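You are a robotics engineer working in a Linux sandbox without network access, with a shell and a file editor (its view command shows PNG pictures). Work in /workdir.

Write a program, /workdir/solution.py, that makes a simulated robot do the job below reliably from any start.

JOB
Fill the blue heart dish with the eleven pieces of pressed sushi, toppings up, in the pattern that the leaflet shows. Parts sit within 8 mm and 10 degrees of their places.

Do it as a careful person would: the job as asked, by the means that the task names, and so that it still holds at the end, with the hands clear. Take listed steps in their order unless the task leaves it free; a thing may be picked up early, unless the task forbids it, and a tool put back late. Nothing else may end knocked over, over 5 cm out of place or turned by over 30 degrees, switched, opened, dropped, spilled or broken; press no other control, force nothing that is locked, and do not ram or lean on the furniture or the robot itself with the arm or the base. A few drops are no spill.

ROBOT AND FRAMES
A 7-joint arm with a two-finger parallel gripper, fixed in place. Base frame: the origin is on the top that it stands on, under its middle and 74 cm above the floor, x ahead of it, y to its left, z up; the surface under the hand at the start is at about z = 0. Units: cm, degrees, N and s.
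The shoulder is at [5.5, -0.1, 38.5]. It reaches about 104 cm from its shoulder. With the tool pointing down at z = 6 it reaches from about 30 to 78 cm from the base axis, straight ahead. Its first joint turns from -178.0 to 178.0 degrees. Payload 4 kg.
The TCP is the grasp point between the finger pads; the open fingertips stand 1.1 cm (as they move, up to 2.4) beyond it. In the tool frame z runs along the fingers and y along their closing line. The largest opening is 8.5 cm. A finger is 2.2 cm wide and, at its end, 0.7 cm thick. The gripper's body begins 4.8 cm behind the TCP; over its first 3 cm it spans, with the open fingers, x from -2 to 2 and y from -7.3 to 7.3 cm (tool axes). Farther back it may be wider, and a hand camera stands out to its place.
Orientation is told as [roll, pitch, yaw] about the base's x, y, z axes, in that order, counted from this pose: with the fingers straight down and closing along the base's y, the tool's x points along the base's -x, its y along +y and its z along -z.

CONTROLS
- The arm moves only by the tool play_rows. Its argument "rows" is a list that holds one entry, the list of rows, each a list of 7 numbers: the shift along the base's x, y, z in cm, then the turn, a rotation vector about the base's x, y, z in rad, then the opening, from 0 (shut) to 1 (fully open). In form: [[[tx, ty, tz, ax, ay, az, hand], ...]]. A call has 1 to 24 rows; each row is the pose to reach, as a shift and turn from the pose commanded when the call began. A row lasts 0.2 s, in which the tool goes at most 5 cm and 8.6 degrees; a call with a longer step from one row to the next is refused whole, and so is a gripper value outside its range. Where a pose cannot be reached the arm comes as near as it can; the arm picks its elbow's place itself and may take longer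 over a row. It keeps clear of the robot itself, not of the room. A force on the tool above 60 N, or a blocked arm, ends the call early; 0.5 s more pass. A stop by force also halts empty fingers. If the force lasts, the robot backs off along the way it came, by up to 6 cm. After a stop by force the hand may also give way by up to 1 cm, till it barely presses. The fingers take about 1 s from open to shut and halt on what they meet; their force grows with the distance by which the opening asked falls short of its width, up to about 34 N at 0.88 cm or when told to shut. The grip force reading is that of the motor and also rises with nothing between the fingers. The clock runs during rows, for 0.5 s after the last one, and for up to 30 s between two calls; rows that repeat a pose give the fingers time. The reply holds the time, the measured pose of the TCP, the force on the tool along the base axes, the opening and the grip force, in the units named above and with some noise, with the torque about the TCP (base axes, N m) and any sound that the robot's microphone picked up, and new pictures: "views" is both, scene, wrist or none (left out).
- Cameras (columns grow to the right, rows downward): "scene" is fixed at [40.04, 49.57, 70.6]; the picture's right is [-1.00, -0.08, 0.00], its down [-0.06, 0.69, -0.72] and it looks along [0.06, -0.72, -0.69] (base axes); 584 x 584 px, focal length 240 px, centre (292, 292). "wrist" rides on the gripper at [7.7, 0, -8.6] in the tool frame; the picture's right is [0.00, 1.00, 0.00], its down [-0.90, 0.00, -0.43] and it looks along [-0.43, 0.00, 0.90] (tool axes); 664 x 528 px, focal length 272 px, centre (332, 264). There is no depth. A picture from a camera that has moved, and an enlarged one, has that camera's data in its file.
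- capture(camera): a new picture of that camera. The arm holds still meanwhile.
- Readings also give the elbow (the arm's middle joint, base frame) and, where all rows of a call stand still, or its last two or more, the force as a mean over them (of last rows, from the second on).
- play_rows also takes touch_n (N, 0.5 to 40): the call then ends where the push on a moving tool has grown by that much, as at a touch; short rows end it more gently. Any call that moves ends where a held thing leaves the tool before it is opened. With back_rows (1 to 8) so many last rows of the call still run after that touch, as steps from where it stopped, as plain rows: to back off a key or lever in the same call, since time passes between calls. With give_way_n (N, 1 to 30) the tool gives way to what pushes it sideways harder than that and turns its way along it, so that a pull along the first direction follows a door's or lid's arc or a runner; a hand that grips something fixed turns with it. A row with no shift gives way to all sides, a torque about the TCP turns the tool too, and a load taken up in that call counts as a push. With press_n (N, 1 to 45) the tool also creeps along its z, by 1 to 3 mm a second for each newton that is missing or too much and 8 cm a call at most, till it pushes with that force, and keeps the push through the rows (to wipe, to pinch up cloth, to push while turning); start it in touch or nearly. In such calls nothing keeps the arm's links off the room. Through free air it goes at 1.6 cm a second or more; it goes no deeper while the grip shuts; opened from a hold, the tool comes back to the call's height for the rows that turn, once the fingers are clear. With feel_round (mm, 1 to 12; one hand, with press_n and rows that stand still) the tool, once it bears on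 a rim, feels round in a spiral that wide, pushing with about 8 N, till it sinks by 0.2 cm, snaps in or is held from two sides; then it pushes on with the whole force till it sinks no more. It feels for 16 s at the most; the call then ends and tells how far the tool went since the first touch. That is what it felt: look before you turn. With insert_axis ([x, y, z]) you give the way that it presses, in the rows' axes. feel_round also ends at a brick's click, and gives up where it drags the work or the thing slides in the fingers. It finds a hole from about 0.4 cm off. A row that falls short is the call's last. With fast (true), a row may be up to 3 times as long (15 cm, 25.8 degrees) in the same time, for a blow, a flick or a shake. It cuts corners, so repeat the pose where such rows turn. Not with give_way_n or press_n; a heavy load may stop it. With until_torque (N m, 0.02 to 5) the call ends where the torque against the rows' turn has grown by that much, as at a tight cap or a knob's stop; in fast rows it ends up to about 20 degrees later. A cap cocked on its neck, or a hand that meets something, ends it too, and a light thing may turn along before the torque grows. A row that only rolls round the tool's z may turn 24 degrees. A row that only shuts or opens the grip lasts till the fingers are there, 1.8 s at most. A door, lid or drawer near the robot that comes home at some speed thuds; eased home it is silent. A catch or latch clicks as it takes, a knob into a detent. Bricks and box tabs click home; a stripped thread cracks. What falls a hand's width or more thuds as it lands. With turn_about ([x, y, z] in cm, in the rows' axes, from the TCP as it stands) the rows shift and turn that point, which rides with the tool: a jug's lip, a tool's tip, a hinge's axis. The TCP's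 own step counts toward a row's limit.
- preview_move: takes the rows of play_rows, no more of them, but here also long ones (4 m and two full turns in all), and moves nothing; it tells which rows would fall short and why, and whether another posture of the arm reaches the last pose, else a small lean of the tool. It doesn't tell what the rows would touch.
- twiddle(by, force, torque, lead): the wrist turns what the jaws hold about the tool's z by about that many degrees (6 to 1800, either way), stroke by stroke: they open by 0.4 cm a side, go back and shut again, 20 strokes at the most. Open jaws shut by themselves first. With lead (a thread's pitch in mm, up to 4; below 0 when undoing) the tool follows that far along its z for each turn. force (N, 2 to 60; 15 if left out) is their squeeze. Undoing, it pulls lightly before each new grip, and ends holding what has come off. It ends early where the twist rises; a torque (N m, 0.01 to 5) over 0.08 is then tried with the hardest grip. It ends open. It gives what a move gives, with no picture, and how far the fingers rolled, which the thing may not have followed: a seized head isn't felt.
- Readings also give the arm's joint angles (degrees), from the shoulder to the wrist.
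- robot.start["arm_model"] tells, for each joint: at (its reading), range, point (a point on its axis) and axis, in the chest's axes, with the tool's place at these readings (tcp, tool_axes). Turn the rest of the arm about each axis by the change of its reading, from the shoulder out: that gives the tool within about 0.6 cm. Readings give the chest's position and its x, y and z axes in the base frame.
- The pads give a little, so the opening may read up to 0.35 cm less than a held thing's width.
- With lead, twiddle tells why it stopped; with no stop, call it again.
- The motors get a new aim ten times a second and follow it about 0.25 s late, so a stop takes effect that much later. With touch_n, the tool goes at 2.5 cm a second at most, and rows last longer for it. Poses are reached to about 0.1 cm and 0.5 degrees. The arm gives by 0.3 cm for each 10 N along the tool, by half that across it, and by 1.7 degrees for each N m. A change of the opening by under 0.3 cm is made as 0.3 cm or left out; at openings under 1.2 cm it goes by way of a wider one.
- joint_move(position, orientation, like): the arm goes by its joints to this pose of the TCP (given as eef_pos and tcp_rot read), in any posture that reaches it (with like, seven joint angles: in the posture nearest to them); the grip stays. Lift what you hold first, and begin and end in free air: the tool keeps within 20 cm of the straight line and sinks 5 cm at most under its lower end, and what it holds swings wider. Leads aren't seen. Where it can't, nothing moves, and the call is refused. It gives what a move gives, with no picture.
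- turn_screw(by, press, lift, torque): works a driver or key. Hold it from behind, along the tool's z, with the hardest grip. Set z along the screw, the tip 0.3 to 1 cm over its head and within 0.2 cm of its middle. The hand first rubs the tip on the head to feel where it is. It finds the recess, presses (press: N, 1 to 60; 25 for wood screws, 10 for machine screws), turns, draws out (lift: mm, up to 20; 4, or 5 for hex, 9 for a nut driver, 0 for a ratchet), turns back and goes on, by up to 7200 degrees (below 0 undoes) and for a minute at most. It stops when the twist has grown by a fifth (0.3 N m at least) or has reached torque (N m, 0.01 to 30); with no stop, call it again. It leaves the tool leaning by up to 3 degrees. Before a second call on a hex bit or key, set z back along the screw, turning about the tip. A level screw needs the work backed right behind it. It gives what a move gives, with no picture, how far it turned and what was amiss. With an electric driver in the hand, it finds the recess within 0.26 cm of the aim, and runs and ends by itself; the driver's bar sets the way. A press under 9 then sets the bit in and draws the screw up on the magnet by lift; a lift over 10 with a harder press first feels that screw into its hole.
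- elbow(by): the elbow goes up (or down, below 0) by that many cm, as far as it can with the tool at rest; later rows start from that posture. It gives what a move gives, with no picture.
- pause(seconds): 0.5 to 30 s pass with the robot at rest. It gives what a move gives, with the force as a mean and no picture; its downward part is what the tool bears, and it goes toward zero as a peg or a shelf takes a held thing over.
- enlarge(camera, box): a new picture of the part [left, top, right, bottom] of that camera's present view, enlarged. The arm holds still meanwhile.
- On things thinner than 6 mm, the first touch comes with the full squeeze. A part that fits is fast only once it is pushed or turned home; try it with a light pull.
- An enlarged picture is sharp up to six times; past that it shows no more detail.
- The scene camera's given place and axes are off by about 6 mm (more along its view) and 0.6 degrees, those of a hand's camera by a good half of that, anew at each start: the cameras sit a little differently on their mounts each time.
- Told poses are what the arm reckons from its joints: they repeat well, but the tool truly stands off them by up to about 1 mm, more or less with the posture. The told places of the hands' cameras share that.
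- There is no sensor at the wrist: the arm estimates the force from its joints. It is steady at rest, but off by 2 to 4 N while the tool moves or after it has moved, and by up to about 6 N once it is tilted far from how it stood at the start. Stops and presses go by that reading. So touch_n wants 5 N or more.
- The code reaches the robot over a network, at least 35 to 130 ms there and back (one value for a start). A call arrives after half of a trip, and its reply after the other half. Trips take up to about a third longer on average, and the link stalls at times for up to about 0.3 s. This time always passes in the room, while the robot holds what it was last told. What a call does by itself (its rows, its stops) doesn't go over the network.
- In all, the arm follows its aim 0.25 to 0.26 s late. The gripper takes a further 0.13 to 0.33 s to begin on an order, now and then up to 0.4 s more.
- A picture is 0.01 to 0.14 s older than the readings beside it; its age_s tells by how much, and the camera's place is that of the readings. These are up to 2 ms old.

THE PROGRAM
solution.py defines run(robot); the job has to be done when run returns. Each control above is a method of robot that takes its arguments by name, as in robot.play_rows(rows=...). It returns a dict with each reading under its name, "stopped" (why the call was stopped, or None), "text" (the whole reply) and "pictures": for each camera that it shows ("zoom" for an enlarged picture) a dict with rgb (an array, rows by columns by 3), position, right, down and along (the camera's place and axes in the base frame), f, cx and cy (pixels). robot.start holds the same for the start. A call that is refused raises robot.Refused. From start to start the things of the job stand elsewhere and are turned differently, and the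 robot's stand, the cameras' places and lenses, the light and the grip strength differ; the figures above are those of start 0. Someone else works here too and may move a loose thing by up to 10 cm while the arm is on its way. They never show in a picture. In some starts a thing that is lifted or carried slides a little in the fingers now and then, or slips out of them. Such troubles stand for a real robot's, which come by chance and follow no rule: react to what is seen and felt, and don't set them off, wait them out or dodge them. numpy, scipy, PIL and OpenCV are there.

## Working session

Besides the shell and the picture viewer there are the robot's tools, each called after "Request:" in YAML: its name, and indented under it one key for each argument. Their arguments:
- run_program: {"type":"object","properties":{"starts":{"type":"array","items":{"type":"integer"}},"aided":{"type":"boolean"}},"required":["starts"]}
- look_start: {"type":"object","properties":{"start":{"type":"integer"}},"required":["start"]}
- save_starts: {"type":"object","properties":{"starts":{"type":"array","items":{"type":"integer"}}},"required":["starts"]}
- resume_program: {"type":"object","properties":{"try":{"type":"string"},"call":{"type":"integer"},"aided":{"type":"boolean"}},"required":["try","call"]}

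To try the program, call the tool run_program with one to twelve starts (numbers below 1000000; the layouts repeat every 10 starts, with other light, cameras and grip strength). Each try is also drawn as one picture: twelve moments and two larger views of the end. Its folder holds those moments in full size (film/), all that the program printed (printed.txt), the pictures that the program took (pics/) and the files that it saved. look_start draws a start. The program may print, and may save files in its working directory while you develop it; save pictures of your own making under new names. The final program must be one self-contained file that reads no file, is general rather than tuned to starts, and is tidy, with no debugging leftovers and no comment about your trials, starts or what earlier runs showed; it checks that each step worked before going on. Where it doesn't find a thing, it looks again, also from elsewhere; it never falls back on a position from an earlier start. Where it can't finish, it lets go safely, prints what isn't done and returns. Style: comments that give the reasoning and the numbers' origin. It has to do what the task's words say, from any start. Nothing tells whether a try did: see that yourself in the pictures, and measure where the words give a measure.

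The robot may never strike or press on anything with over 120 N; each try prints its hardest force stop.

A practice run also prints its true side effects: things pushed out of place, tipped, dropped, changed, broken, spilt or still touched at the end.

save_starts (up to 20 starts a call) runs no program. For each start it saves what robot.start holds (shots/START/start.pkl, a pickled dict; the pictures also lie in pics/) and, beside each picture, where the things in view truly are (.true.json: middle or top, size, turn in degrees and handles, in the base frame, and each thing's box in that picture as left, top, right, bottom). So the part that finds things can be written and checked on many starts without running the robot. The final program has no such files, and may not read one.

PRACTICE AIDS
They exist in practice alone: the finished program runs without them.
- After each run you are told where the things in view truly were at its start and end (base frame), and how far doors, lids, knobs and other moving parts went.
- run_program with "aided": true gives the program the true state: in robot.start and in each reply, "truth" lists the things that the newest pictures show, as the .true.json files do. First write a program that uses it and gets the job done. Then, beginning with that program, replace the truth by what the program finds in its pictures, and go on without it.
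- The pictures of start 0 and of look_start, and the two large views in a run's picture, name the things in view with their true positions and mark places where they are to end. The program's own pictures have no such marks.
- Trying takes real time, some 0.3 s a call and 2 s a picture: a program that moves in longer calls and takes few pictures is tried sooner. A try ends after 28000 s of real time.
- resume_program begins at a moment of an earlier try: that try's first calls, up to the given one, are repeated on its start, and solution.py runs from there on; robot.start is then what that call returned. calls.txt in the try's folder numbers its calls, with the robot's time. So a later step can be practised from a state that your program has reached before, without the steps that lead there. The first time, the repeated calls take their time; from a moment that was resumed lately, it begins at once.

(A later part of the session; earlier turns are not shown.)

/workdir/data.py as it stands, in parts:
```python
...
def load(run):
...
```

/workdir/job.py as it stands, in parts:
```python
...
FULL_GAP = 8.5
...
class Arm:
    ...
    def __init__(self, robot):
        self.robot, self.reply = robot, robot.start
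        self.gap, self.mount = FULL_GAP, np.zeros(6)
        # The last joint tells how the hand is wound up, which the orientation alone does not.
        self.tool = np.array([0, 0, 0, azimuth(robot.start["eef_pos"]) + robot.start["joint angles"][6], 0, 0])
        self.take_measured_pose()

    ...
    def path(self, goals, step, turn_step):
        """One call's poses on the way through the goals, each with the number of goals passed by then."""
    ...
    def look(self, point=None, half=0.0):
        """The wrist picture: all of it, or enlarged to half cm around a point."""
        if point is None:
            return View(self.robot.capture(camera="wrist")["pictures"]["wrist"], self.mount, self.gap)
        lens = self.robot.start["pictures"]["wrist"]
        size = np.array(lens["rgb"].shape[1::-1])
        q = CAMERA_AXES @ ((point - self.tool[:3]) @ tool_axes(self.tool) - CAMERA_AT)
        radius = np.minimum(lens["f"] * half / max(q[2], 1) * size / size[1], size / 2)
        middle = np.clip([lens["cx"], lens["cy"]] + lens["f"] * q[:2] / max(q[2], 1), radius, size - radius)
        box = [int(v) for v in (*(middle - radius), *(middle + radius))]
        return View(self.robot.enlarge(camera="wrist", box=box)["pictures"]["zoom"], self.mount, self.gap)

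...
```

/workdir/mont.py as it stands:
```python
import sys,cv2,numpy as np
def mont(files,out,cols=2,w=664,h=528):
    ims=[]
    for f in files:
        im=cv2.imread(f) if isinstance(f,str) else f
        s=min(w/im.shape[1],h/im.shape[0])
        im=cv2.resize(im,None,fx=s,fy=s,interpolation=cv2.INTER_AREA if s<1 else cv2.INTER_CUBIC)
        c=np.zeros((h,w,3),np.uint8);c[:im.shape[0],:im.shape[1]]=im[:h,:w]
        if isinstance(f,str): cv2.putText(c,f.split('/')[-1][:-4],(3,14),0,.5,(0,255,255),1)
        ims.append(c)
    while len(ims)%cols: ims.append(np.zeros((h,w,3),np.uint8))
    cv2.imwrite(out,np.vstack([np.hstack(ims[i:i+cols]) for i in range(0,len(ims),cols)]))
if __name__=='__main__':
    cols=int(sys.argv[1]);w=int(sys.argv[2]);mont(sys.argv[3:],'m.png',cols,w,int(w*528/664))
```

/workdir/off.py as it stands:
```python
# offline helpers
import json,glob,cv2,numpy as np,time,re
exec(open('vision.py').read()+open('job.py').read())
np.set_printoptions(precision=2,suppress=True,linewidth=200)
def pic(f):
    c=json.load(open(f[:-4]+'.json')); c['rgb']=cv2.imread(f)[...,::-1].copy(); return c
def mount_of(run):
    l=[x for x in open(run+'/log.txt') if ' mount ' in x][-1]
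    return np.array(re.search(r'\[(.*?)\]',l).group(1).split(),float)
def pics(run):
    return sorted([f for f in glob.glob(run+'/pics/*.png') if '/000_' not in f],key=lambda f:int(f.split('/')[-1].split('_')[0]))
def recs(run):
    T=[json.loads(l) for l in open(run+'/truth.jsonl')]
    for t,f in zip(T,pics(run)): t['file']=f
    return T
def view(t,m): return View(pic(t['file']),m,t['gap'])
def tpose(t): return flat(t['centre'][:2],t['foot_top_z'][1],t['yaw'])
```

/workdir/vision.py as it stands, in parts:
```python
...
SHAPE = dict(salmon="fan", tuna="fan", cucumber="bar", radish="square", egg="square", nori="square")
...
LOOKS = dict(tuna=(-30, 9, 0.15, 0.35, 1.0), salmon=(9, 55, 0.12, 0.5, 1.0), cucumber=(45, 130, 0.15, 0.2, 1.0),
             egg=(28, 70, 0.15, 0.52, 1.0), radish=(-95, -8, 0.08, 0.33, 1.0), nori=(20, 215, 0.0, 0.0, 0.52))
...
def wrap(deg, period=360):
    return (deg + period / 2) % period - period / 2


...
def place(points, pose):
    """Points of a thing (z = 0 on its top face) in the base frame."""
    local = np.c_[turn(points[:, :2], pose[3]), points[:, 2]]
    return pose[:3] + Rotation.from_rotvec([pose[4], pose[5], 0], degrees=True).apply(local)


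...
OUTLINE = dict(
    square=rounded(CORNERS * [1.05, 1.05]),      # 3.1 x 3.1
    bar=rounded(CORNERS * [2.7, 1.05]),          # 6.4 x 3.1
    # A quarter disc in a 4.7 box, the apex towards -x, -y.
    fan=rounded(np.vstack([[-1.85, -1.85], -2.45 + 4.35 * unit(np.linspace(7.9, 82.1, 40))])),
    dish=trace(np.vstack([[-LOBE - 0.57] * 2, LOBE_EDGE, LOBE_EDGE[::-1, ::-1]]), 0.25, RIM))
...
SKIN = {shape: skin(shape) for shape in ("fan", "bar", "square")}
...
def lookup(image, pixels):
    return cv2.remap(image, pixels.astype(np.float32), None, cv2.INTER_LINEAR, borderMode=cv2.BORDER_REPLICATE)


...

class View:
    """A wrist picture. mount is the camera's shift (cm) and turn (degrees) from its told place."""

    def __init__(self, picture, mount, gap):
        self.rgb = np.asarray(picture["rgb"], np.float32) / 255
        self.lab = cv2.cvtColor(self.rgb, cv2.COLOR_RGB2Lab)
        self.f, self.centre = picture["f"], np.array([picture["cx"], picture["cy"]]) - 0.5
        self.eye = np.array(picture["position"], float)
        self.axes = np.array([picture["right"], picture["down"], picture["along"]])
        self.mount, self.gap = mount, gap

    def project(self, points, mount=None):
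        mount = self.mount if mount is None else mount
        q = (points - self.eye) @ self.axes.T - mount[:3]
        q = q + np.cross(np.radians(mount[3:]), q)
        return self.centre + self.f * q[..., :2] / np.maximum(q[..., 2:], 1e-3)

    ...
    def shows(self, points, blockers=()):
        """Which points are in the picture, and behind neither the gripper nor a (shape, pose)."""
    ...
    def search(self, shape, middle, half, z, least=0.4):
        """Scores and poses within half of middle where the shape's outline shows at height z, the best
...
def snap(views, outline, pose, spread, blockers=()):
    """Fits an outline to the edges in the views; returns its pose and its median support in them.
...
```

View /workdir/m.png

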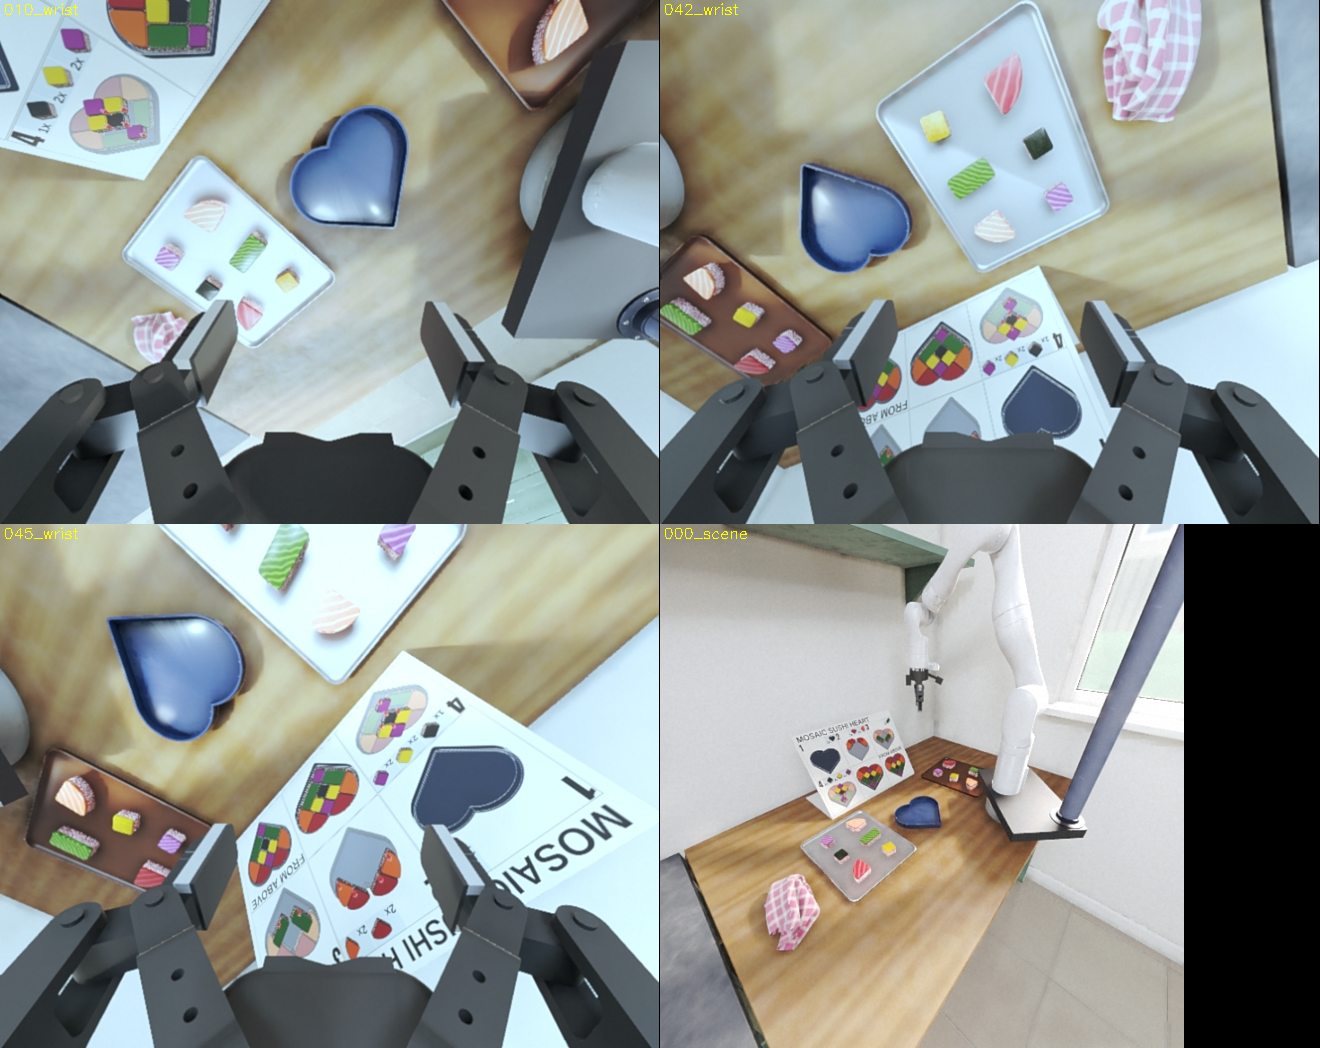

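```bash
cd /workdir && cat > t40.py <<'EOF'
exec(open('off.py').read())
import os
seen=set()
for R in sorted(glob.glob('runs/0[2-5]*_start*'))[::-1]:
    s=R.split('start')[1]
    if s in seen or not os.path.exists(R+'/truth.jsonl'): continue
    try: T=[t for t in recs(R) if t['tag']=='stations'][:4]
    except Exception as e: continue
    if len(T)<3: continue
    seen.add(s); out=[]
    for t in T[:3]:
        rgb=cv2.GaussianBlur(pic(t['file'])['rgb'].astype(np.float32)/255,(0,0),2).reshape(-1,3)
        l=rgb.min(1); w=rgb[l>=np.percentile(l,97)].mean(0); out.append(w)
    rgb=pic(R+'/pics/000_wrist.png')['rgb'].astype(np.float32)/255
    print(R[5:],*out,'grip',rgb[450:500,290:370].mean((0,1))*255)
EOF
python3 t40.py
```

```text
052_start345 [1.   1.   0.99] [1. 1. 1.] [1. 1. 1.] grip [101.65  95.63  89.49]
052_start321 [0.79 0.78 0.75] [0.83 0.82 0.79] [0.81 0.8  0.78] grip [80.5  76.73 71.81]
052_start311 [0.9  0.96 0.97] [0.91 0.99 0.99] [0.88 0.97 0.98] grip [45.1  50.91 53.  ]
052_start200 [1. 1. 1.] [1. 1. 1.] [1. 1. 1.] grip [65.07 60.38 57.55]
051_start355 [0.99 0.98 0.97] [0.98 0.97 0.96] [1. 1. 1.] grip [66.24 62.74 61.44]
051_start340 [0.71 0.72 0.72] [0.66 0.68 0.68] [0.63 0.65 0.66] grip [28.83 28.39 27.19]
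051_start337 [1. 1. 1.] [1. 1. 1.] [1. 1. 1.] grip [78.26 75.7  75.53]
051_start333 [0.85 0.81 0.78] [0.9  0.87 0.84] [0.92 0.9  0.87] grip [75.1  64.77 59.05]
051_start329 [0.88 0.95 0.97] [0.91 0.97 0.99] [0.92 0.99 1.  ] grip [62.15 65.48 65.78]
051_start314 [1.   1.   0.99] [0.99 0.98 0.96] [0.97 0.95 0.91] grip [96.38 85.11 74.96]
051_start310 [0.89 0.88 0.86] [0.92 0.91 0.9 ] [0.94 0.93 0.93] grip [65.21 63.31 61.05]
046_start159 [0.96 0.93 0.93] [0.99 0.97 0.96] [0.97 0.94 0.93] grip [83.49 78.67 74.91]
046_start158 [1.   1.   0.99] [1. 1. 1.] [1. 1. 1.] grip [81.89 78.8  72.81]
046_start155 [0.97 0.96 0.96] [0.98 0.97 0.97] [1. 1. 1.] grip [97.72 91.96 89.29]
046_start152 [0.87 0.91 0.9 ] [0.85 0.89 0.89] [0.89 0.93 0.92] grip [73.66 74.22 72.17]Traceback (most recent call last):
  File "/workdir/t40.py", line 14, in <module>
    rgb=pic(R+'/pics/000_wrist.png')['rgb'].astype(np.float32)/255
        ~~~^^^^^^^^^^^^^^^^^^^^^^^^^
  File "<string>", line 6, in pic
FileNotFoundError: [Errno 2] No such file or directory: 'runs/045_start131/pics/000_wrist.json'
```

```bash
cd /workdir && df -h . | tail -1 && du -sh runs shots && for r in runs/*; do n=$(ls $r/pics 2>/dev/null | wc -l); [ $n -gt 20 ] && echo -n "${r#runs/}:$n "; done; echo; ls shots | tr '\n' ' '; cat t33.py
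```

```text
/dev/vda        252G  7.3G   74G   9% /
5.6G	runs
237M	shots
005_start1:40 006_start1:100 007_start0:102 007_start2:104 007_start3:104 007_start4:106 007_start5:102 007_start6:100 007_start7:102 007_start8:100 007_start9:102 008_start4:32 012_start0:108 012_start3:104 012_start4:116 012_start7:104 013_start1:42 015_start1:88 016_start1:208 016_start5:208 017_start1:96 018_start1:30 019_start1:136 020_start0:142 020_start2:158 020_start3:150 020_start4:736 020_start5:136 020_start6:90 020_start7:146 020_start8:142 020_start9:162 022_start2:84 022_start4:92 024_start102:120 024_start104:150 025_start110:160 025_start111:140 025_start113:128 025_start115:154 025_start116:116 025_start117:162 025_start118:96 025_start119:148 027_start117:212 027_start118:194 028_start117:154 028_start118:300 028_start120:232 028_start121:718 031_start3:28 031_start6:284 033_start10:434 033_start3:398 034_start10:206 034_start122:204 034_start125:214 034_start3:238 036_start130:206 036_start131:206 036_start132:208 036_start133:438 036_start134:210 036_start135:210 036_start136:966 036_start137:200 036_start138:210 036_start139:206 036_start144:208 036_start147:200 037_start136:108 038_start136:534 039_start136:328 040_start131:350 040_start136:282 041_start136:170 042_start131:28 042_start136:34 043_start131:220 043_start136:208 044_start131:180 045_start131:132 046_start152:304 046_start155:308 046_start158:284 046_start159:276 047_start200:678 047_start201:204 047_start202:204 047_start203:212 047_start204:214 047_start205:284 047_start206:206 047_start207:208 047_start208:206 047_start209:200 051_start200:394 051_start310:214 051_start314:204 051_start329:232 051_start333:210 051_start337:220 051_start340:212 051_start355:206 052_start200:398 052_start311:84 052_start321:318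 052_start345:308 
0 1 10 11 12 13 14 15 16 17 18 19 2 200 3 300 301 302 303 304 305 306 307 308 309 310 311 312 313 314 315 316 317 318 319 320 321 322 323 324 325 326 327 328 329 330 331 332 333 334 335 336 337 338 339 340 341 342 343 344 345 346 347 348 349 350 351 352 353 354 355 356 357 358 4 5 6 7 8 9 import glob,cv2,numpy as np
rows=[]
for d in sorted(glob.glob('shots/*'),key=lambda d:int(d.split('/')[1])):
    im=cv2.imread(d+'/pics/000_wrist.png').astype(float); 
    g=im[490:525,300:365].reshape(-1,3)   # gripper body
    t=im[:260].reshape(-1,3)
    hp=im[490:525,300:365].mean(2); n=np.median(np.abs(hp-cv2.blur(hp,(3,3))))
    rows.append((int(d.split('/')[1]),t.mean(),(t.max(1)>252).mean(),g.mean(),np.log(t[:,2].mean()/t[:,0].mean()),n))
R=np.array(rows); np.set_printoptions(precision=2,suppress=True,linewidth=200)
print('bright',R[np.argsort(-R[:,1])][:9]); print('dark',R[np.argsort(R[:,1])][:5]); print('median',np.median(R,0)); print('noisy',R[np.argsort(-R[:,5])][:4]); print('warm',R[np.argsort(-R[:,4])][:4]);print('cold',R[np.argsort(R[:,4])][:4])
from mont import mont
sel=[int(x) for x in [*R[np.argsort(-R[:,1])][:8,0],*R[np.argsort(R[:,1])][:4,0]]]
ims=[cv2.putText(cv2.imread('shots/%d/pics/000_wrist.png'%s),str(s),(5,40),0,1.5,(0,0,255),3) for s in sel]
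mont(ims,'m.png',4,330,262)
```

```bash
cd /workdir && cat > t40.py <<'EOF'
exec(open('off.py').read())
import os
def white(f):
    rgb=cv2.GaussianBlur(cv2.imread(f)[...,::-1].astype(np.float32)/255,(0,0),2).reshape(-1,3)
    l=rgb.min(1); w=rgb[l>=np.percentile(l,97)].mean(0); return w
seen=set()
for R in sorted(glob.glob('runs/0[2-5]*_start*'))[::-1]:
    s=R.split('start')[1]
    if s in seen or not os.path.exists(R+'/pics/000_wrist.png'): continue
    F=[f for f in pics(R) if 'wrist' in f][:3]
    if len(F)<3: continue
    seen.add(s); a=white(R+'/pics/000_wrist.png'); b=np.mean([white(f) for f in F],0)
    print(R[5:],'%.2f'%a.max(),a/a.max(),'%.2f'%b.max(),b/b.max())
EOF
python3 t40.py; python3 mont.py 4 330 shots/{0,1,2,3,4,5,6,7,8,9,311,333}/pics/000_wrist.png
```

```text
052_start345 1.00 [1.   1.   0.99] 1.00 [1. 1. 1.]
052_start321 0.76 [1.   0.99 0.96] 0.81 [1.   0.98 0.95]
052_start311 0.98 [0.88 0.99 1.  ] 0.98 [0.92 0.99 1.  ]
052_start200 1.00 [1. 1. 1.] 1.00 [1. 1. 1.]
051_start355 1.00 [1. 1. 1.] 0.99 [1.   0.99 0.99]
051_start340 0.72 [0.96 0.98 1.  ] 0.69 [0.97 0.99 1.  ]
051_start337 1.00 [1. 1. 1.] 1.00 [1. 1. 1.]
051_start333 0.99 [1.   0.99 0.98] 0.89 [1.   0.97 0.94]
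051_start329 0.93 [0.9  0.97 1.  ] 0.98 [0.92 0.99 1.  ]
051_start314 1.00 [1. 1. 1.] 0.99 [1.   0.99 0.97]
051_start310 1.00 [1. 1. 1.] 0.92 [1.   0.99 0.98]
047_start209 0.98 [1.   0.98 0.95] 0.97 [1.   0.96 0.93]
047_start208 1.00 [1.   0.99 0.98] 0.97 [1.   0.99 0.97]
047_start207 0.88 [1. 1. 1.] 0.83 [1.   0.98 0.96]
047_start206 0.85 [1.   0.99 0.95] 0.95 [1.   1.   0.97]
047_start205 0.91 [1.   0.96 0.91] 0.90 [1.   0.96 0.92]
047_start204 0.98 [1.   0.99 0.97] 0.96 [1.   0.99 0.97]
047_start203 0.93 [0.95 0.98 1.  ] 0.88 [0.98 1.   1.  ]
047_start202 0.95 [1.   0.99 0.98] 0.90 [1.   0.99 0.98]
047_start201 0.93 [1.   0.96 0.95] 0.91 [1.   0.97 0.95]
046_start159 1.00 [1. 1. 1.] 0.97 [1.   0.97 0.96]
046_start158 1.00 [1. 1. 1.] 1.00 [1. 1. 1.]
046_start155 0.99 [1.   0.99 0.99] 0.98 [1.   0.99 1.  ]
046_start152 0.86 [0.96 1.   1.  ] 0.91 [0.96 1.   0.99]
043_start136 0.88 [1.   0.99 0.99] 0.89 [1.   0.98 0.97]
043_start131 0.97 [1.   0.97 0.96] 0.98 [1.   0.98 0.97]
036_start147 0.88 [1.   0.98 0.98] 0.96 [1.   0.99 0.98]
036_start144 0.86 [1.   0.98 0.96] 0.86 [1.   0.98 0.96]
036_start139 1.00 [1. 1. 1.] 0.99 [1. 1. 1.]
036_start138 0.91 [0.97 0.97 1.  ] 0.94 [0.99 0.99 1.  ]
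036_start137 0.99 [1. 1. 1.] 0.93 [1. 1. 1.]
036_start135 0.99 [1. 1. 1.] 1.00 [1.   1.   0.99]
036_start134 1.00 [1. 1. 1.] 0.99 [1.   0.99 0.99]
036_start133 0.97 [1.   0.87 0.8 ] 0.96 [1.   0.89 0.82]
036_start132 0.99 [1. 1. 1.] 0.98 [1.   1.   0.99]
036_start130 0.97 [1.   0.95 0.9 ] 0.99 [1.   0.98 0.95]
034_start3 0.92 [1.   0.98 0.99] 0.92 [1.   0.98 0.97]
034_start125 0.97 [1.   0.99 0.98] 0.84 [1.   0.98 0.97]
034_start122 0.98 [0.99 0.99 1.  ] 0.89 [1.   0.99 0.99]
034_start10 0.90 [1.   0.99 0.97] 0.93 [1.   0.99 0.97]
031_start6 0.99 [1. 1. 1.] 0.90 [1.   1.   0.99]
028_start121 1.00 [1. 1. 1.] 0.95 [1.   0.98 0.96]
028_start120 1.00 [1. 1. 1.] 0.99 [1.   0.98 0.94]
028_start118 0.88 [1.   0.98 0.98] 0.86 [1.   0.98 0.98]
028_start117 0.89 [0.98 1.   1.  ] 0.94 [0.99 1.   0.99]
025_start119 0.97 [1.   0.99 0.99] 0.92 [1.   0.99 0.97]
025_start116 0.97 [0.97 1.   1.  ] 0.97 [0.97 1.   1.  ]
025_start115 1.00 [1.   0.93 0.87] 0.97 [1.   0.93 0.88]
025_start113 0.86 [1.   0.97 0.94] 0.93 [1.   0.97 0.94]
025_start111 0.91 [1.   1.   0.99] 0.90 [1.   0.99 0.97]
025_start110 0.98 [1.   0.96 0.94] 0.96 [1.   0.97 0.95]
024_start104 0.99 [1.   0.99 0.98] 0.91 [1.   0.98 0.97]
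024_start102 0.86 [0.98 0.98 1.  ] 0.81 [1.   0.98 0.97]
022_start4 0.89 [1.   0.98 0.98] 0.91 [1.   0.98 0.96]
022_start2 0.91 [1.   0.96 0.92] 0.93 [1.   0.97 0.93]
020_start9 1.00 [0.98 1.   1.  ] 0.99 [0.98 1.   1.  ]
020_start8 1.00 [1. 1. 1.] 0.93 [1.   0.99 0.96]
020_start7 0.99 [1.   1.   0.99] 0.99 [1.   1.   0.99]
020_start5 1.00 [1. 1. 1.] 0.94 [1.   0.97 0.94]
020_start0 0.94 [0.99 1.   0.99] 0.97 [0.99 1.   0.99]
```

View /workdir/m.png

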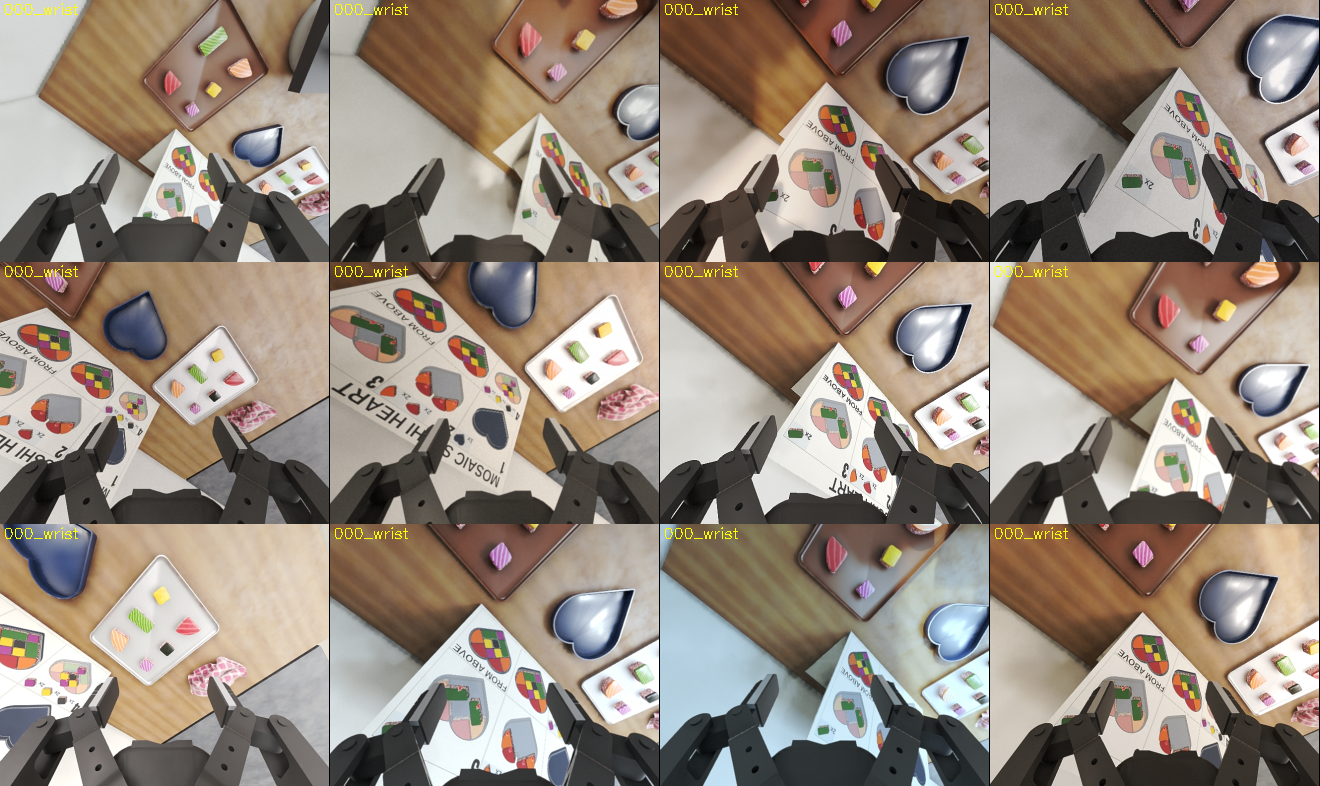

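```bash
cd /workdir && cat > t41.py <<'EOF'
exec(open('off.py').read())
import os,pickle
def white(f):
    rgb=cv2.GaussianBlur(cv2.imread(f)[...,::-1].astype(np.float32)/255,(0,0),2).reshape(-1,3)
    rgb=rgb[rgb.max(1)<0.95]
    l=rgb.min(1); w=rgb[l>=np.percentile(l,90)].mean(0); return w/w.max()
seen=set(); D=[]
for R in sorted(glob.glob('runs/0[2-5]*_start*'))[::-1]:
    s=R.split('start')[1]
    if s in seen or not os.path.exists(R+'/pics/000_wrist.png') or not os.path.exists(R+'/truth.jsonl'): continue
    try: T=recs(R); mount=mount_of(R)
    except Exception: continue
    if len(T)<10 or not T[0].get('truth') or 'gap' not in T[0]: continue
    seen.add(s); w=white(R+'/pics/000_wrist.png'); n=0
    for t in T:
        if t['tag'] not in('stations','close_in','look_at_dish') or not t['truth']: continue
        v=view(t,mount)
        for x in t['truth']:
            k=x['name'].split()[0]
            if k in SHAPE and 'sushi' in x['name'] and x['tilt']<3 and x['foot_top_z'][1]<3.3:
                p=tpose(x); points=OUTLINE[SHAPE[k]].points
                if v.shows(place(points,p)).mean()<.99: continue
                if t['tag']=='stations' and np.linalg.norm(p[:2]-v.eye[:2])>25: continue
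                if t['tag']=='close_in' and np.linalg.norm(p[:2]-v.eye[:2])>10: continue
                middle=points.mean(0); inner=np.vstack([middle+q*(points-middle) for q in (0.3,0.55,0.8)])
                D.append((s,t['tag'],k,w,lookup(v.rgb,v.project(place(inner,p))[None])[0],t['file'])); n+=1
    print(R,w,n,flush=True)
pickle.dump(D,open('cols2.pkl','wb'))
EOF
python3 t41.py
```

```text
runs/052_start345 [1.   0.99 0.99] 227
runs/052_start321 [1.   0.98 0.95] 190
runs/052_start311 [0.88 0.97 1.  ] 63
runs/052_start200 [1.   0.98 0.96] 285
runs/051_start355 [1.   0.98 0.98] 123
runs/051_start340 [0.97 0.99 1.  ] 118
runs/051_start337 [1.   0.97 0.96] 122
runs/051_start333 [1.   0.97 0.93] 131
runs/051_start329 [0.91 0.97 1.  ] 154
runs/051_start314 [1.   0.98 0.95] 115
runs/051_start310 [1.   0.99 0.97] 113
runs/046_start159 [1.   0.97 0.94] 123
runs/046_start158 [1.   1.   0.98] 131
runs/046_start155 [1.   0.98 0.98] 134
runs/046_start152 [0.96 1.   1.  ] 124
runs/043_start136 [1.   0.98 0.97] 61
runs/043_start131 [1.   0.97 0.95] 57
runs/036_start147 [1.   0.98 0.97] 111
runs/036_start144 [1.   0.97 0.95] 127
runs/036_start139 [0.99 1.   0.99] 121
runs/036_start138 [0.98 0.98 1.  ] 124
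runs/036_start137 [0.99 1.   1.  ] 110
runs/036_start135 [0.99 1.   0.98] 130
runs/036_start134 [1.   0.97 0.97] 117
runs/036_start133 [1.   0.86 0.78] 303
runs/036_start132 [1.   0.98 0.97] 125
runs/036_start130 [1.   0.94 0.9 ] 121
runs/034_start3 [1.   0.99 0.98] 120
runs/034_start125 [1.   0.97 0.95] 113
runs/034_start122 [1.   0.98 0.98] 116
runs/034_start10 [1.   0.99 0.96] 120
runs/031_start6 [1.   1.   0.99] 29
runs/028_start121 [1.   0.97 0.93] 43
runs/028_start120 [1.   0.92 0.86] 129
runs/028_start118 [1.   0.98 0.97] 148
runs/028_start117 [0.98 1.   1.  ] 37
runs/025_start119 [1.   0.99 0.97] 68
runs/025_start116 [0.97 1.   1.  ] 69
runs/025_start115 [1.   0.92 0.88] 80
runs/025_start113 [1.   0.97 0.95] 78
runs/025_start111 [1.   1.   0.98] 74
runs/025_start110 [1.   0.96 0.93] 80
runs/024_start104 [1.   0.98 0.95] 78
runs/024_start102 [1.   0.99 0.99] 86
runs/022_start4 [1.   0.98 0.96] 62
runs/022_start2 [1.   0.96 0.91] 47
runs/020_start9 [0.96 0.99 1.  ] 70
runs/020_start8 [1.   0.99 0.97] 56
runs/020_start7 [1.   0.99 0.98] 65
runs/020_start5 [1.   0.96 0.91] 46
runs/020_start0 [0.99 1.   0.99] 55
```

```bash
cd /workdir && cat > t42.py <<'EOF'
exec(open('off.py').read())
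import pickle,collections
D=pickle.load(open('cols2.pkl','rb'))
def hsv(rgb,w):
    rgb=(rgb/w).astype(np.float32) if w is not None else rgb
    if w is not None and CLIP: rgb=np.minimum(rgb,1)
    l=rgb.min(1); m=rgb[l<=np.percentile(l,25)].mean(0)
    return cv2.cvtColor(m[None,None],cv2.COLOR_RGB2HSV)[0,0]
def like(kind,h):
    hue,s,v=h; low,high,least,darkest,brightest=LOOKS[kind]
    f=(hue-low)%360<=high-low or (kind=='nori' and s<0.08)
    return darkest<=v<=brightest+.3*(brightest==1) and f and s>=least
for name,use,CLIP in (('plain',0,0),('wb',1,1)):
    print(name)
    for k in SHAPE:
        d=[x for x in D if x[2]==k]
        H=np.array([hsv(x[4],x[3] if use else None) for x in d]); c=np.mean(LOOKS[k][:2]); hu=wrap(H[:,0]-c)+c
        q=[0,.5,2,50,98,99.5,100]
        bad=collections.Counter(x[0] for x,h in zip(d,H) if not like(k,h))
        conf=collections.Counter((x[0],o) for x,h in zip(d,H) for o in SHAPE if o!=k and SHAPE[o]==SHAPE[k] and like(o,h))
        print(' ',k,len(d),'hue',np.percentile(hu,q).round(),'sat',np.percentile(H[:,1],q[:4]),'val',np.percentile(H[:,2],q),'\n      rej',dict(bad),'conf',dict(conf))
EOF
python3 t42.py
```

```text
plain
  salmon 1320 hue [-14.  17.  18.  27.  60.  61. 196.] sat [0.   0.02 0.06 0.38] val [0.58 0.64 0.73 0.97 1.   1.   1.  ] 
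      rej {'345': 10, '311': 5, '200': 33, '337': 16, '158': 1, '155': 1, '152': 1, '137': 2, '134': 1, '119': 1} conf {('119', 'tuna'): 1}
  tuna 1134 hue [-18. -13. -12.  -5.   0.   1.   3.] sat [0.34 0.39 0.44 0.59] val [0.47 0.6  0.64 0.86 1.   1.   1.  ] 
      rej {} conf {}
  cucumber 1116 hue [ 58.  66.  68.  85.  96. 100. 106.] sat [0.19 0.32 0.36 0.53] val [0.34 0.46 0.51 0.72 0.99 0.99 1.  ] 
      rej {} conf {}
  radish 825 hue [-96. -87. -81. -48. -19. -17. -16.] sat [0.01 0.06 0.15 0.35] val [0.43 0.5  0.58 0.78 0.99 0.99 1.  ] 
      rej {'311': 1, '200': 6} conf {}
  egg 778 hue [34. 36. 37. 50. 63. 69. 73.] sat [0.01 0.06 0.14 0.63] val [0.58 0.65 0.72 0.96 1.   1.   1.  ] 
      rej {'200': 10, '337': 5, '329': 4, '137': 2} conf {}
  nori 356 hue [ 35.  37.  39.  74. 124. 139. 175.] sat [0.12 0.13 0.16 0.24] val [0.08 0.1  0.11 0.21 0.38 0.41 0.44] 
      rej {} conf {}
wb
  salmon 1320 hue [-21.  16.  17.  27.  67. 134. 170.] sat [0.   0.01 0.04 0.33] val [0.6  0.65 0.74 0.98 1.   1.   1.  ] 
      rej {'345': 12, '311': 5, '200': 39, '337': 20, '314': 1, '158': 1, '155': 1, '152': 1, '137': 2, '134': 1, '119': 2} conf {('119', 'tuna'): 2}
  tuna 1134 hue [-16. -15. -12.  -6.  -1.  -0.   0.] sat [0.33 0.38 0.43 0.57] val [0.49 0.61 0.65 0.88 1.   1.   1.  ] 
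      rej {} conf {}
  cucumber 1116 hue [ 65.  72.  77.  87.  94.  96. 100.] sat [0.19 0.29 0.35 0.52] val [0.34 0.47 0.52 0.74 1.   1.   1.  ] 
      rej {} conf {}
  radish 825 hue [-138.  -74.  -68.  -53.  -43.  -40.  -37.] sat [0.01 0.04 0.14 0.33] val [0.44 0.51 0.59 0.79 1.   1.   1.  ] 
      rej {'200': 6, '337': 3} conf {}
  egg 778 hue [ 44.  45.  47.  51.  62.  69. 165.] sat [0.01 0.02 0.13 0.62] val [0.6  0.67 0.73 0.96 1.   1.   1.  ] 
      rej {'345': 1, '200': 12, '337': 5, '137': 2} conf {}
  nori 356 hue [ 39.  40.  43.  81. 104. 115. 169.] sat [0.1  0.12 0.15 0.22] val [0.08 0.1  0.11 0.22 0.39 0.41 0.44] 
      rej {} conf {}
```

```bash
cd /workdir && cat > t43.py <<'EOF'
exec(open('t42.py').read().split('for name,use')[0])
CLIP=1
for x in D:
    if x[0] in('311','119') and x[2]=='salmon': 
        rgb=x[4]; l=(rgb/x[3]).min(1)
        print(x[0],x[5][-14:],hsv(rgb,None),hsv(rgb,x[3]),rgb.mean(0),rgb[l<=np.percentile(l,25)].mean(0),rgb[l>=np.percentile(l,75)].mean(0))
EOF
python3 t43.py | head -30; python3 - <<'EOF'
import cv2
im=cv2.imread('/workdir/runs/052_start311/pics/042_wrist.png')[60:280,230:450]
cv2.imwrite('/workdir/m.png',cv2.resize(im,None,fx=4,fy=4,interpolation=cv2.INTER_NEAREST))
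print(im[165-3:165+3,105-4:105+4,::-1].reshape(6,-1))
EOF
```

```text
311 /002_wrist.png [32.32  0.18  0.91] [26.34  0.25  1.  ] [0.92 0.9  0.87] [0.91 0.84 0.75] [0.93 0.97 0.97]
311 /005_wrist.png [32.13  0.19  0.9 ] [24.81  0.27  1.  ] [0.9  0.88 0.84] [0.9  0.82 0.73] [0.92 0.94 0.93]
311 /007_wrist.png [32.21  0.19  0.86] [23.55  0.29  0.97] [0.87 0.84 0.8 ] [0.86 0.78 0.69] [0.89 0.91 0.9 ]
311 /010_wrist.png [196.11   0.05   0.88] [10.2   0.09  0.95] [0.85 0.9  0.91] [0.84 0.86 0.87] [0.87 0.95 0.97]
311 /029_wrist.png [191.37   0.05   0.9 ] [11.7   0.1   0.98] [0.87 0.92 0.93] [0.86 0.88 0.88] [0.89 0.97 0.98]
311 /034_wrist.png [33.24  0.14  0.85] [22.66  0.24  0.96] [0.86 0.84 0.81] [0.85 0.8  0.73] [0.88 0.89 0.88]
311 /037_wrist.png [31.2   0.14  0.85] [21.56  0.24  0.96] [0.86 0.84 0.82] [0.85 0.79 0.73] [0.87 0.9  0.9 ]
311 /042_wrist.png [194.06   0.05   0.88] [11.46  0.08  0.95] [0.85 0.9  0.92] [0.84 0.87 0.88] [0.87 0.94 0.97]
311 /045_wrist.png [20.29  0.03  0.94] [22.81  0.09  1.  ] [0.94 0.96 0.96] [0.94 0.92 0.91] [0.95 1.   1.  ]
311 /056_wrist.png [30.95  0.15  0.85] [21.62  0.25  0.97] [0.86 0.85 0.83] [0.85 0.79 0.73] [0.87 0.92 0.94]
311 /059_wrist.png [32.48  0.15  0.91] [25.35  0.23  1.  ] [0.92 0.9  0.86] [0.91 0.85 0.77] [0.94 0.95 0.94]
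311 /061_wrist.png [32.59  0.14  0.85] [22.29  0.24  0.96] [0.85 0.83 0.8 ] [0.85 0.79 0.73] [0.87 0.88 0.87]
311 /066_wrist.png [192.69   0.06   0.9 ] [11.97  0.08  0.97] [0.86 0.92 0.93] [0.86 0.88 0.89] [0.88 0.96 0.98]
119 /002_wrist.png [26.53  0.53  0.79] [26.43  0.51  0.79] [0.83 0.65 0.52] [0.79 0.56 0.37] [0.88 0.74 0.67]
119 /004_wrist.png [27.81  0.55  0.86] [27.81  0.54  0.86] [0.88 0.67 0.5 ] [0.86 0.6  0.38] [0.93 0.75 0.64]
119 /007_wrist.png [27.49  0.52  0.88] [27.43  0.51  0.88] [0.9  0.68 0.52] [0.88 0.63 0.42] [0.93 0.76 0.64]
119 /010_wrist.png [25.72  0.42  0.96] [25.33  0.4   0.96] [0.98 0.79 0.67] [0.96 0.73 0.56] [0.99 0.86 0.78]
119 /031_wrist.png [28.3   0.63  0.83] [28.42  0.62  0.83] [0.85 0.62 0.42] [0.83 0.55 0.3 ] [0.89 0.72 0.59]
119 s/033_zoom.png [23.32  0.69  0.85] [23.34  0.68  0.85] [0.85 0.56 0.36] [0.85 0.49 0.26] [0.87 0.68 0.54]
119 /259_wrist.png [30.09  0.42  0.98] [29.98  0.4   0.98] [0.99 0.83 0.65] [0.98 0.78 0.57] [1.   0.89 0.75]
119 /261_wrist.png [24.18  0.49  0.84] [21.68  0.45  0.83] [0.84 0.63 0.6 ] [0.83 0.58 0.44] [0.89 0.71 0.75]
119 /261_wrist.png [28.52  0.53  0.89] [28.52  0.51  0.89] [0.92 0.7  0.52] [0.89 0.65 0.42] [0.96 0.77 0.64]
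119 /263_wrist.png [9.65 0.34 0.86] [4.34 0.3  0.85] [0.9  0.69 0.69] [0.85 0.61 0.57] [0.95 0.78 0.82]
119 /263_wrist.png [26.76  0.47  0.95] [26.56  0.45  0.95] [0.97 0.77 0.64] [0.95 0.71 0.51] [0.99 0.86 0.79]
119 /265_wrist.png [345.51   0.29   0.81] [339.04   0.28   0.81] [0.87 0.69 0.75] [0.81 0.58 0.64] [0.94 0.82 0.83]
[[214 227 230 214 228 230 215 228 230 215 227 229 216 228 230 216 229 230
  216 229 230 217 231 231]
 [218 238 242 217 236 240 215 233 237 213 230 234 213 229 232 215 230 233
  215 231 233 216 231 233]
 [222 245 250 224 246 252 224 246 253 222 242 249 220 240 245 220 240 245
  218 238 242 215 235 238]
 [216 236 241 219 240 245 223 245 251 225 246 252 225 246 252 223 245 251
  223 245 251 223 246 251]
 [214 230 232 213 229 232 214 231 234 215 232 236 216 233 237 215 232 237
  217 236 241 222 242 248]
 [215 228 229 215 227 228 215 228 229 215 228 229 214 226 228 213 225 227
  213 226 229 216 230 233]]
```

View /workdir/m.png

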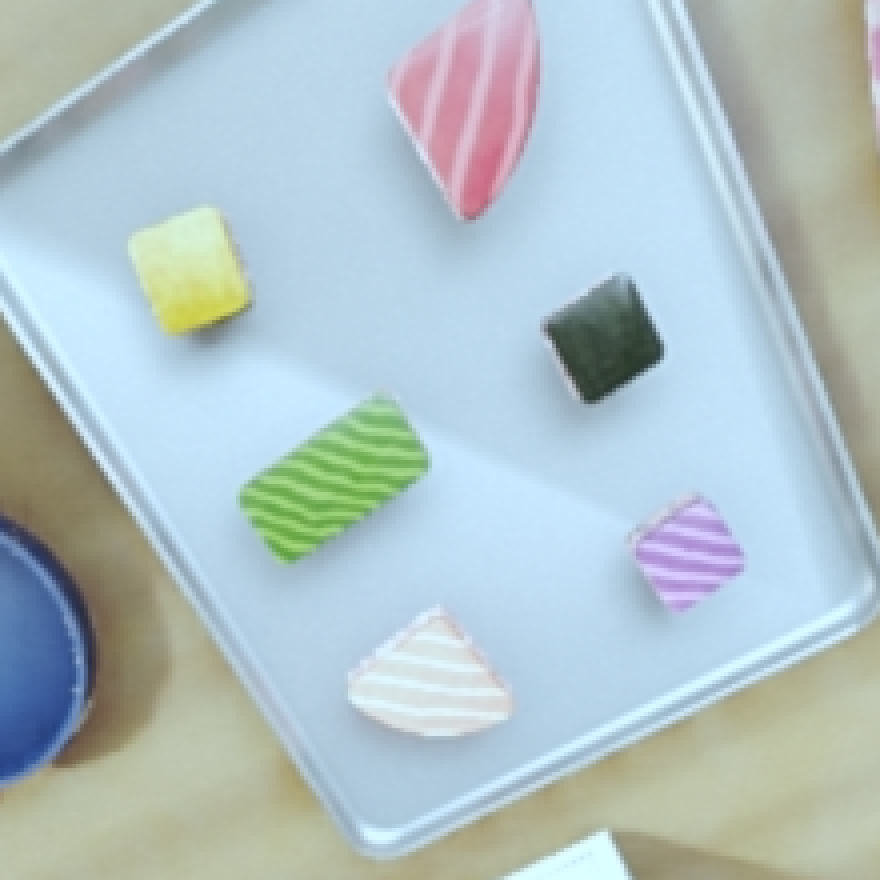

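```bash
cd /workdir && cp job.py job_v8.py && cp vision.py vision_v8.py && python3 - <<'EOF'
v=open('vision.py').read()
v=v.replace('''class View:
    """A wrist picture. mount is the camera's shift (cm) and turn (degrees) from its told place."""

    def __init__(self, picture, mount, gap):
        self.rgb = np.asarray(picture["rgb"], np.float32) / 255
''','''def colour_cast(picture):
    """The camera's white. The leaflet, the walls and the steel tray are neutral, and the palest things
    about; but where they are overexposed they tell nothing."""
    rgb = cv2.GaussianBlur(np.asarray(picture["rgb"], np.float32) / 255, (0, 0), 2).reshape(-1, 3)
    rgb = rgb[rgb.max(1) < 0.95]
    white = rgb[rgb.min(1) >= np.percentile(rgb.min(1), 90)].mean(0)
    return (white / white.max()).clip(0.75)


class View:
    """A wrist picture. mount is the camera's shift (cm) and turn (degrees) from its told place."""

    def __init__(self, picture, mount, white, gap):
        self.rgb = (np.asarray(picture["rgb"], np.float32) / 255 / white).clip(0, 1)
''')
open('vision.py','w').write(v)
j=open('job.py').read()
j=j.replace('''        self.gap, self.mount = FULL_GAP, np.zeros(6)
''','''        self.gap, self.mount, self.white = FULL_GAP, np.zeros(6), colour_cast(robot.start["pictures"]["wrist"])
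''')
j=j.replace('self.mount, self.gap)','self.mount, self.white, self.gap)')
open('job.py','w').write(j)
o=open('off.py').read()
o=o.replace("def view(t,m): return View(pic(t['file']),m,t['gap'])","""WH={}
def white_of(f):
    d=f.rsplit('/',1)[0]
    if d not in WH: WH[d]=colour_cast(pic(d+'/000_wrist.png'))
    return WH[d]
def view(t,m): return View(pic(t['file']),m,white_of(t['file']),t['gap'])""")
open('off.py','w').write(o)
EOF
grep -n "View(" job.py
cat > t44.py <<'EOF'
exec(open('off.py').read())
import os,pickle,sys
from multiprocessing import Pool
cv2.setNumThreads(1)
def hsv(v,shape,pose):
    points = OUTLINE[shape].points; middle = points.mean(0)
    inner = np.vstack([middle + k * (points - middle) for k in (0.3, 0.55, 0.8)])
    rgb = lookup(v.rgb, v.project(place(inner, pose))[None])[0]; w = rgb.min(1)
    return cv2.cvtColor(rgb[w <= np.percentile(w, 25)].mean(0)[None, None], cv2.COLOR_RGB2HSV)[0, 0]
def one(R):
    T=recs(R); mount=mount_of(R); out=[]; truth={}
    T=T[:next((i for i,t in enumerate(T) if t['tag'] in('close_in','hunt')),len(T))]
    for t in T:
        for x in t['truth'] or []:
            if x['name'].split()[0] in SHAPE and 'sushi' in x['name']: truth[tuple(np.round(x['centre'][:2]))]=(x['name'].split()[0],tpose(x))
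            if x['name']=='heart dish': dish=x
    for t in [t for t in T if t['tag']=='stations'][:12]:
        v=view(t,mount)
        for shape in SKIN:
            for s,p in v.search(shape,v.eye[:2],33,2.7,least=0.33)[:60]:
                q,sup=snap([v],OUTLINE[shape],p,[0.15,0.15,0,3,0,0])
                out.append((t['file'],v.eye,shape,s,p,hsv(v,shape,p),q,sup))
    return R,truth,dish,out
seen=set(); L=[]
for R in sorted(glob.glob('runs/0[3-5]*_start*'))[::-1]:
    s=R.split('start')[1]
    if s in seen or not os.path.exists(R+'/pics/000_wrist.png') or not os.path.exists(R+'/truth.jsonl'): continue
    try: T=recs(R); mount=mount_of(R)
    except Exception: continue
    if len(T)<10 or not T[0].get('truth') or 'gap' not in T[0]: continue
    seen.add(s); L.append(R)
print(len(L),os.cpu_count())
with Pool(os.cpu_count()) as p: D=p.map(one,L,1)
pickle.dump(D,open('cand.pkl','wb'))
EOF
time OMP_NUM_THREADS=1 OPENBLAS_NUM_THREADS=1 timeout 560 python3 t44.py
```

```text
163:            return View(self.robot.capture(camera="wrist")["pictures"]["wrist"], self.mount, self.white, self.gap)
170:        return View(self.robot.enlarge(camera="wrist", box=box)["pictures"]["zoom"], self.mount, self.white, self.gap)
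32 2
real	9m20.020s
user	0m0.985s
sys	0m0.170s
```

```bash
cd /workdir && pkill -f t44.py; python3 - <<'EOF'
s=open('t44.py').read()
s=s.replace("""                q,sup=snap([v],OUTLINE[shape],p,[0.15,0.15,0,3,0,0])
                out.append((t['file'],v.eye,shape,s,p,hsv(v,shape,p),q,sup))""","""                out.append((t['file'],v.eye,shape,s,p,hsv(v,shape,p)))""").replace("[:60]","").replace("    return R,truth","    print(R,len(out),flush=True); return R,truth")
open('t44.py','w').write(s)
EOF
time OMP_NUM_THREADS=1 OPENBLAS_NUM_THREADS=1 timeout 560 python3 t44.py
```

```text
32 2
runs/052_start321 664
runs/052_start345 1345
runs/052_start311 1706
runs/052_start200 1718
runs/051_start355 1381
runs/051_start340 1092
runs/051_start337 1486
runs/051_start333 1488
runs/051_start329 1331
runs/051_start314 1258
runs/051_start310 1369
runs/046_start159 1251
runs/046_start155 1487
runs/046_start158 1383
runs/046_start152 1310
runs/043_start136 1234
runs/036_start147 728
runs/043_start131 1000
runs/036_start139 1218
runs/036_start144 1227
runs/036_start137 697
runs/036_start138 984
runs/036_start134 1335
runs/036_start135 1440
runs/036_start132 1294
runs/036_start133 1458
runs/034_start3 703
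runs/036_start130 1333
runs/034_start125 671
runs/034_start122 1148
runs/034_start10 1303
runs/031_start6 742
real	4m43.471s
user	9m4.748s
sys	0m8.098s
```

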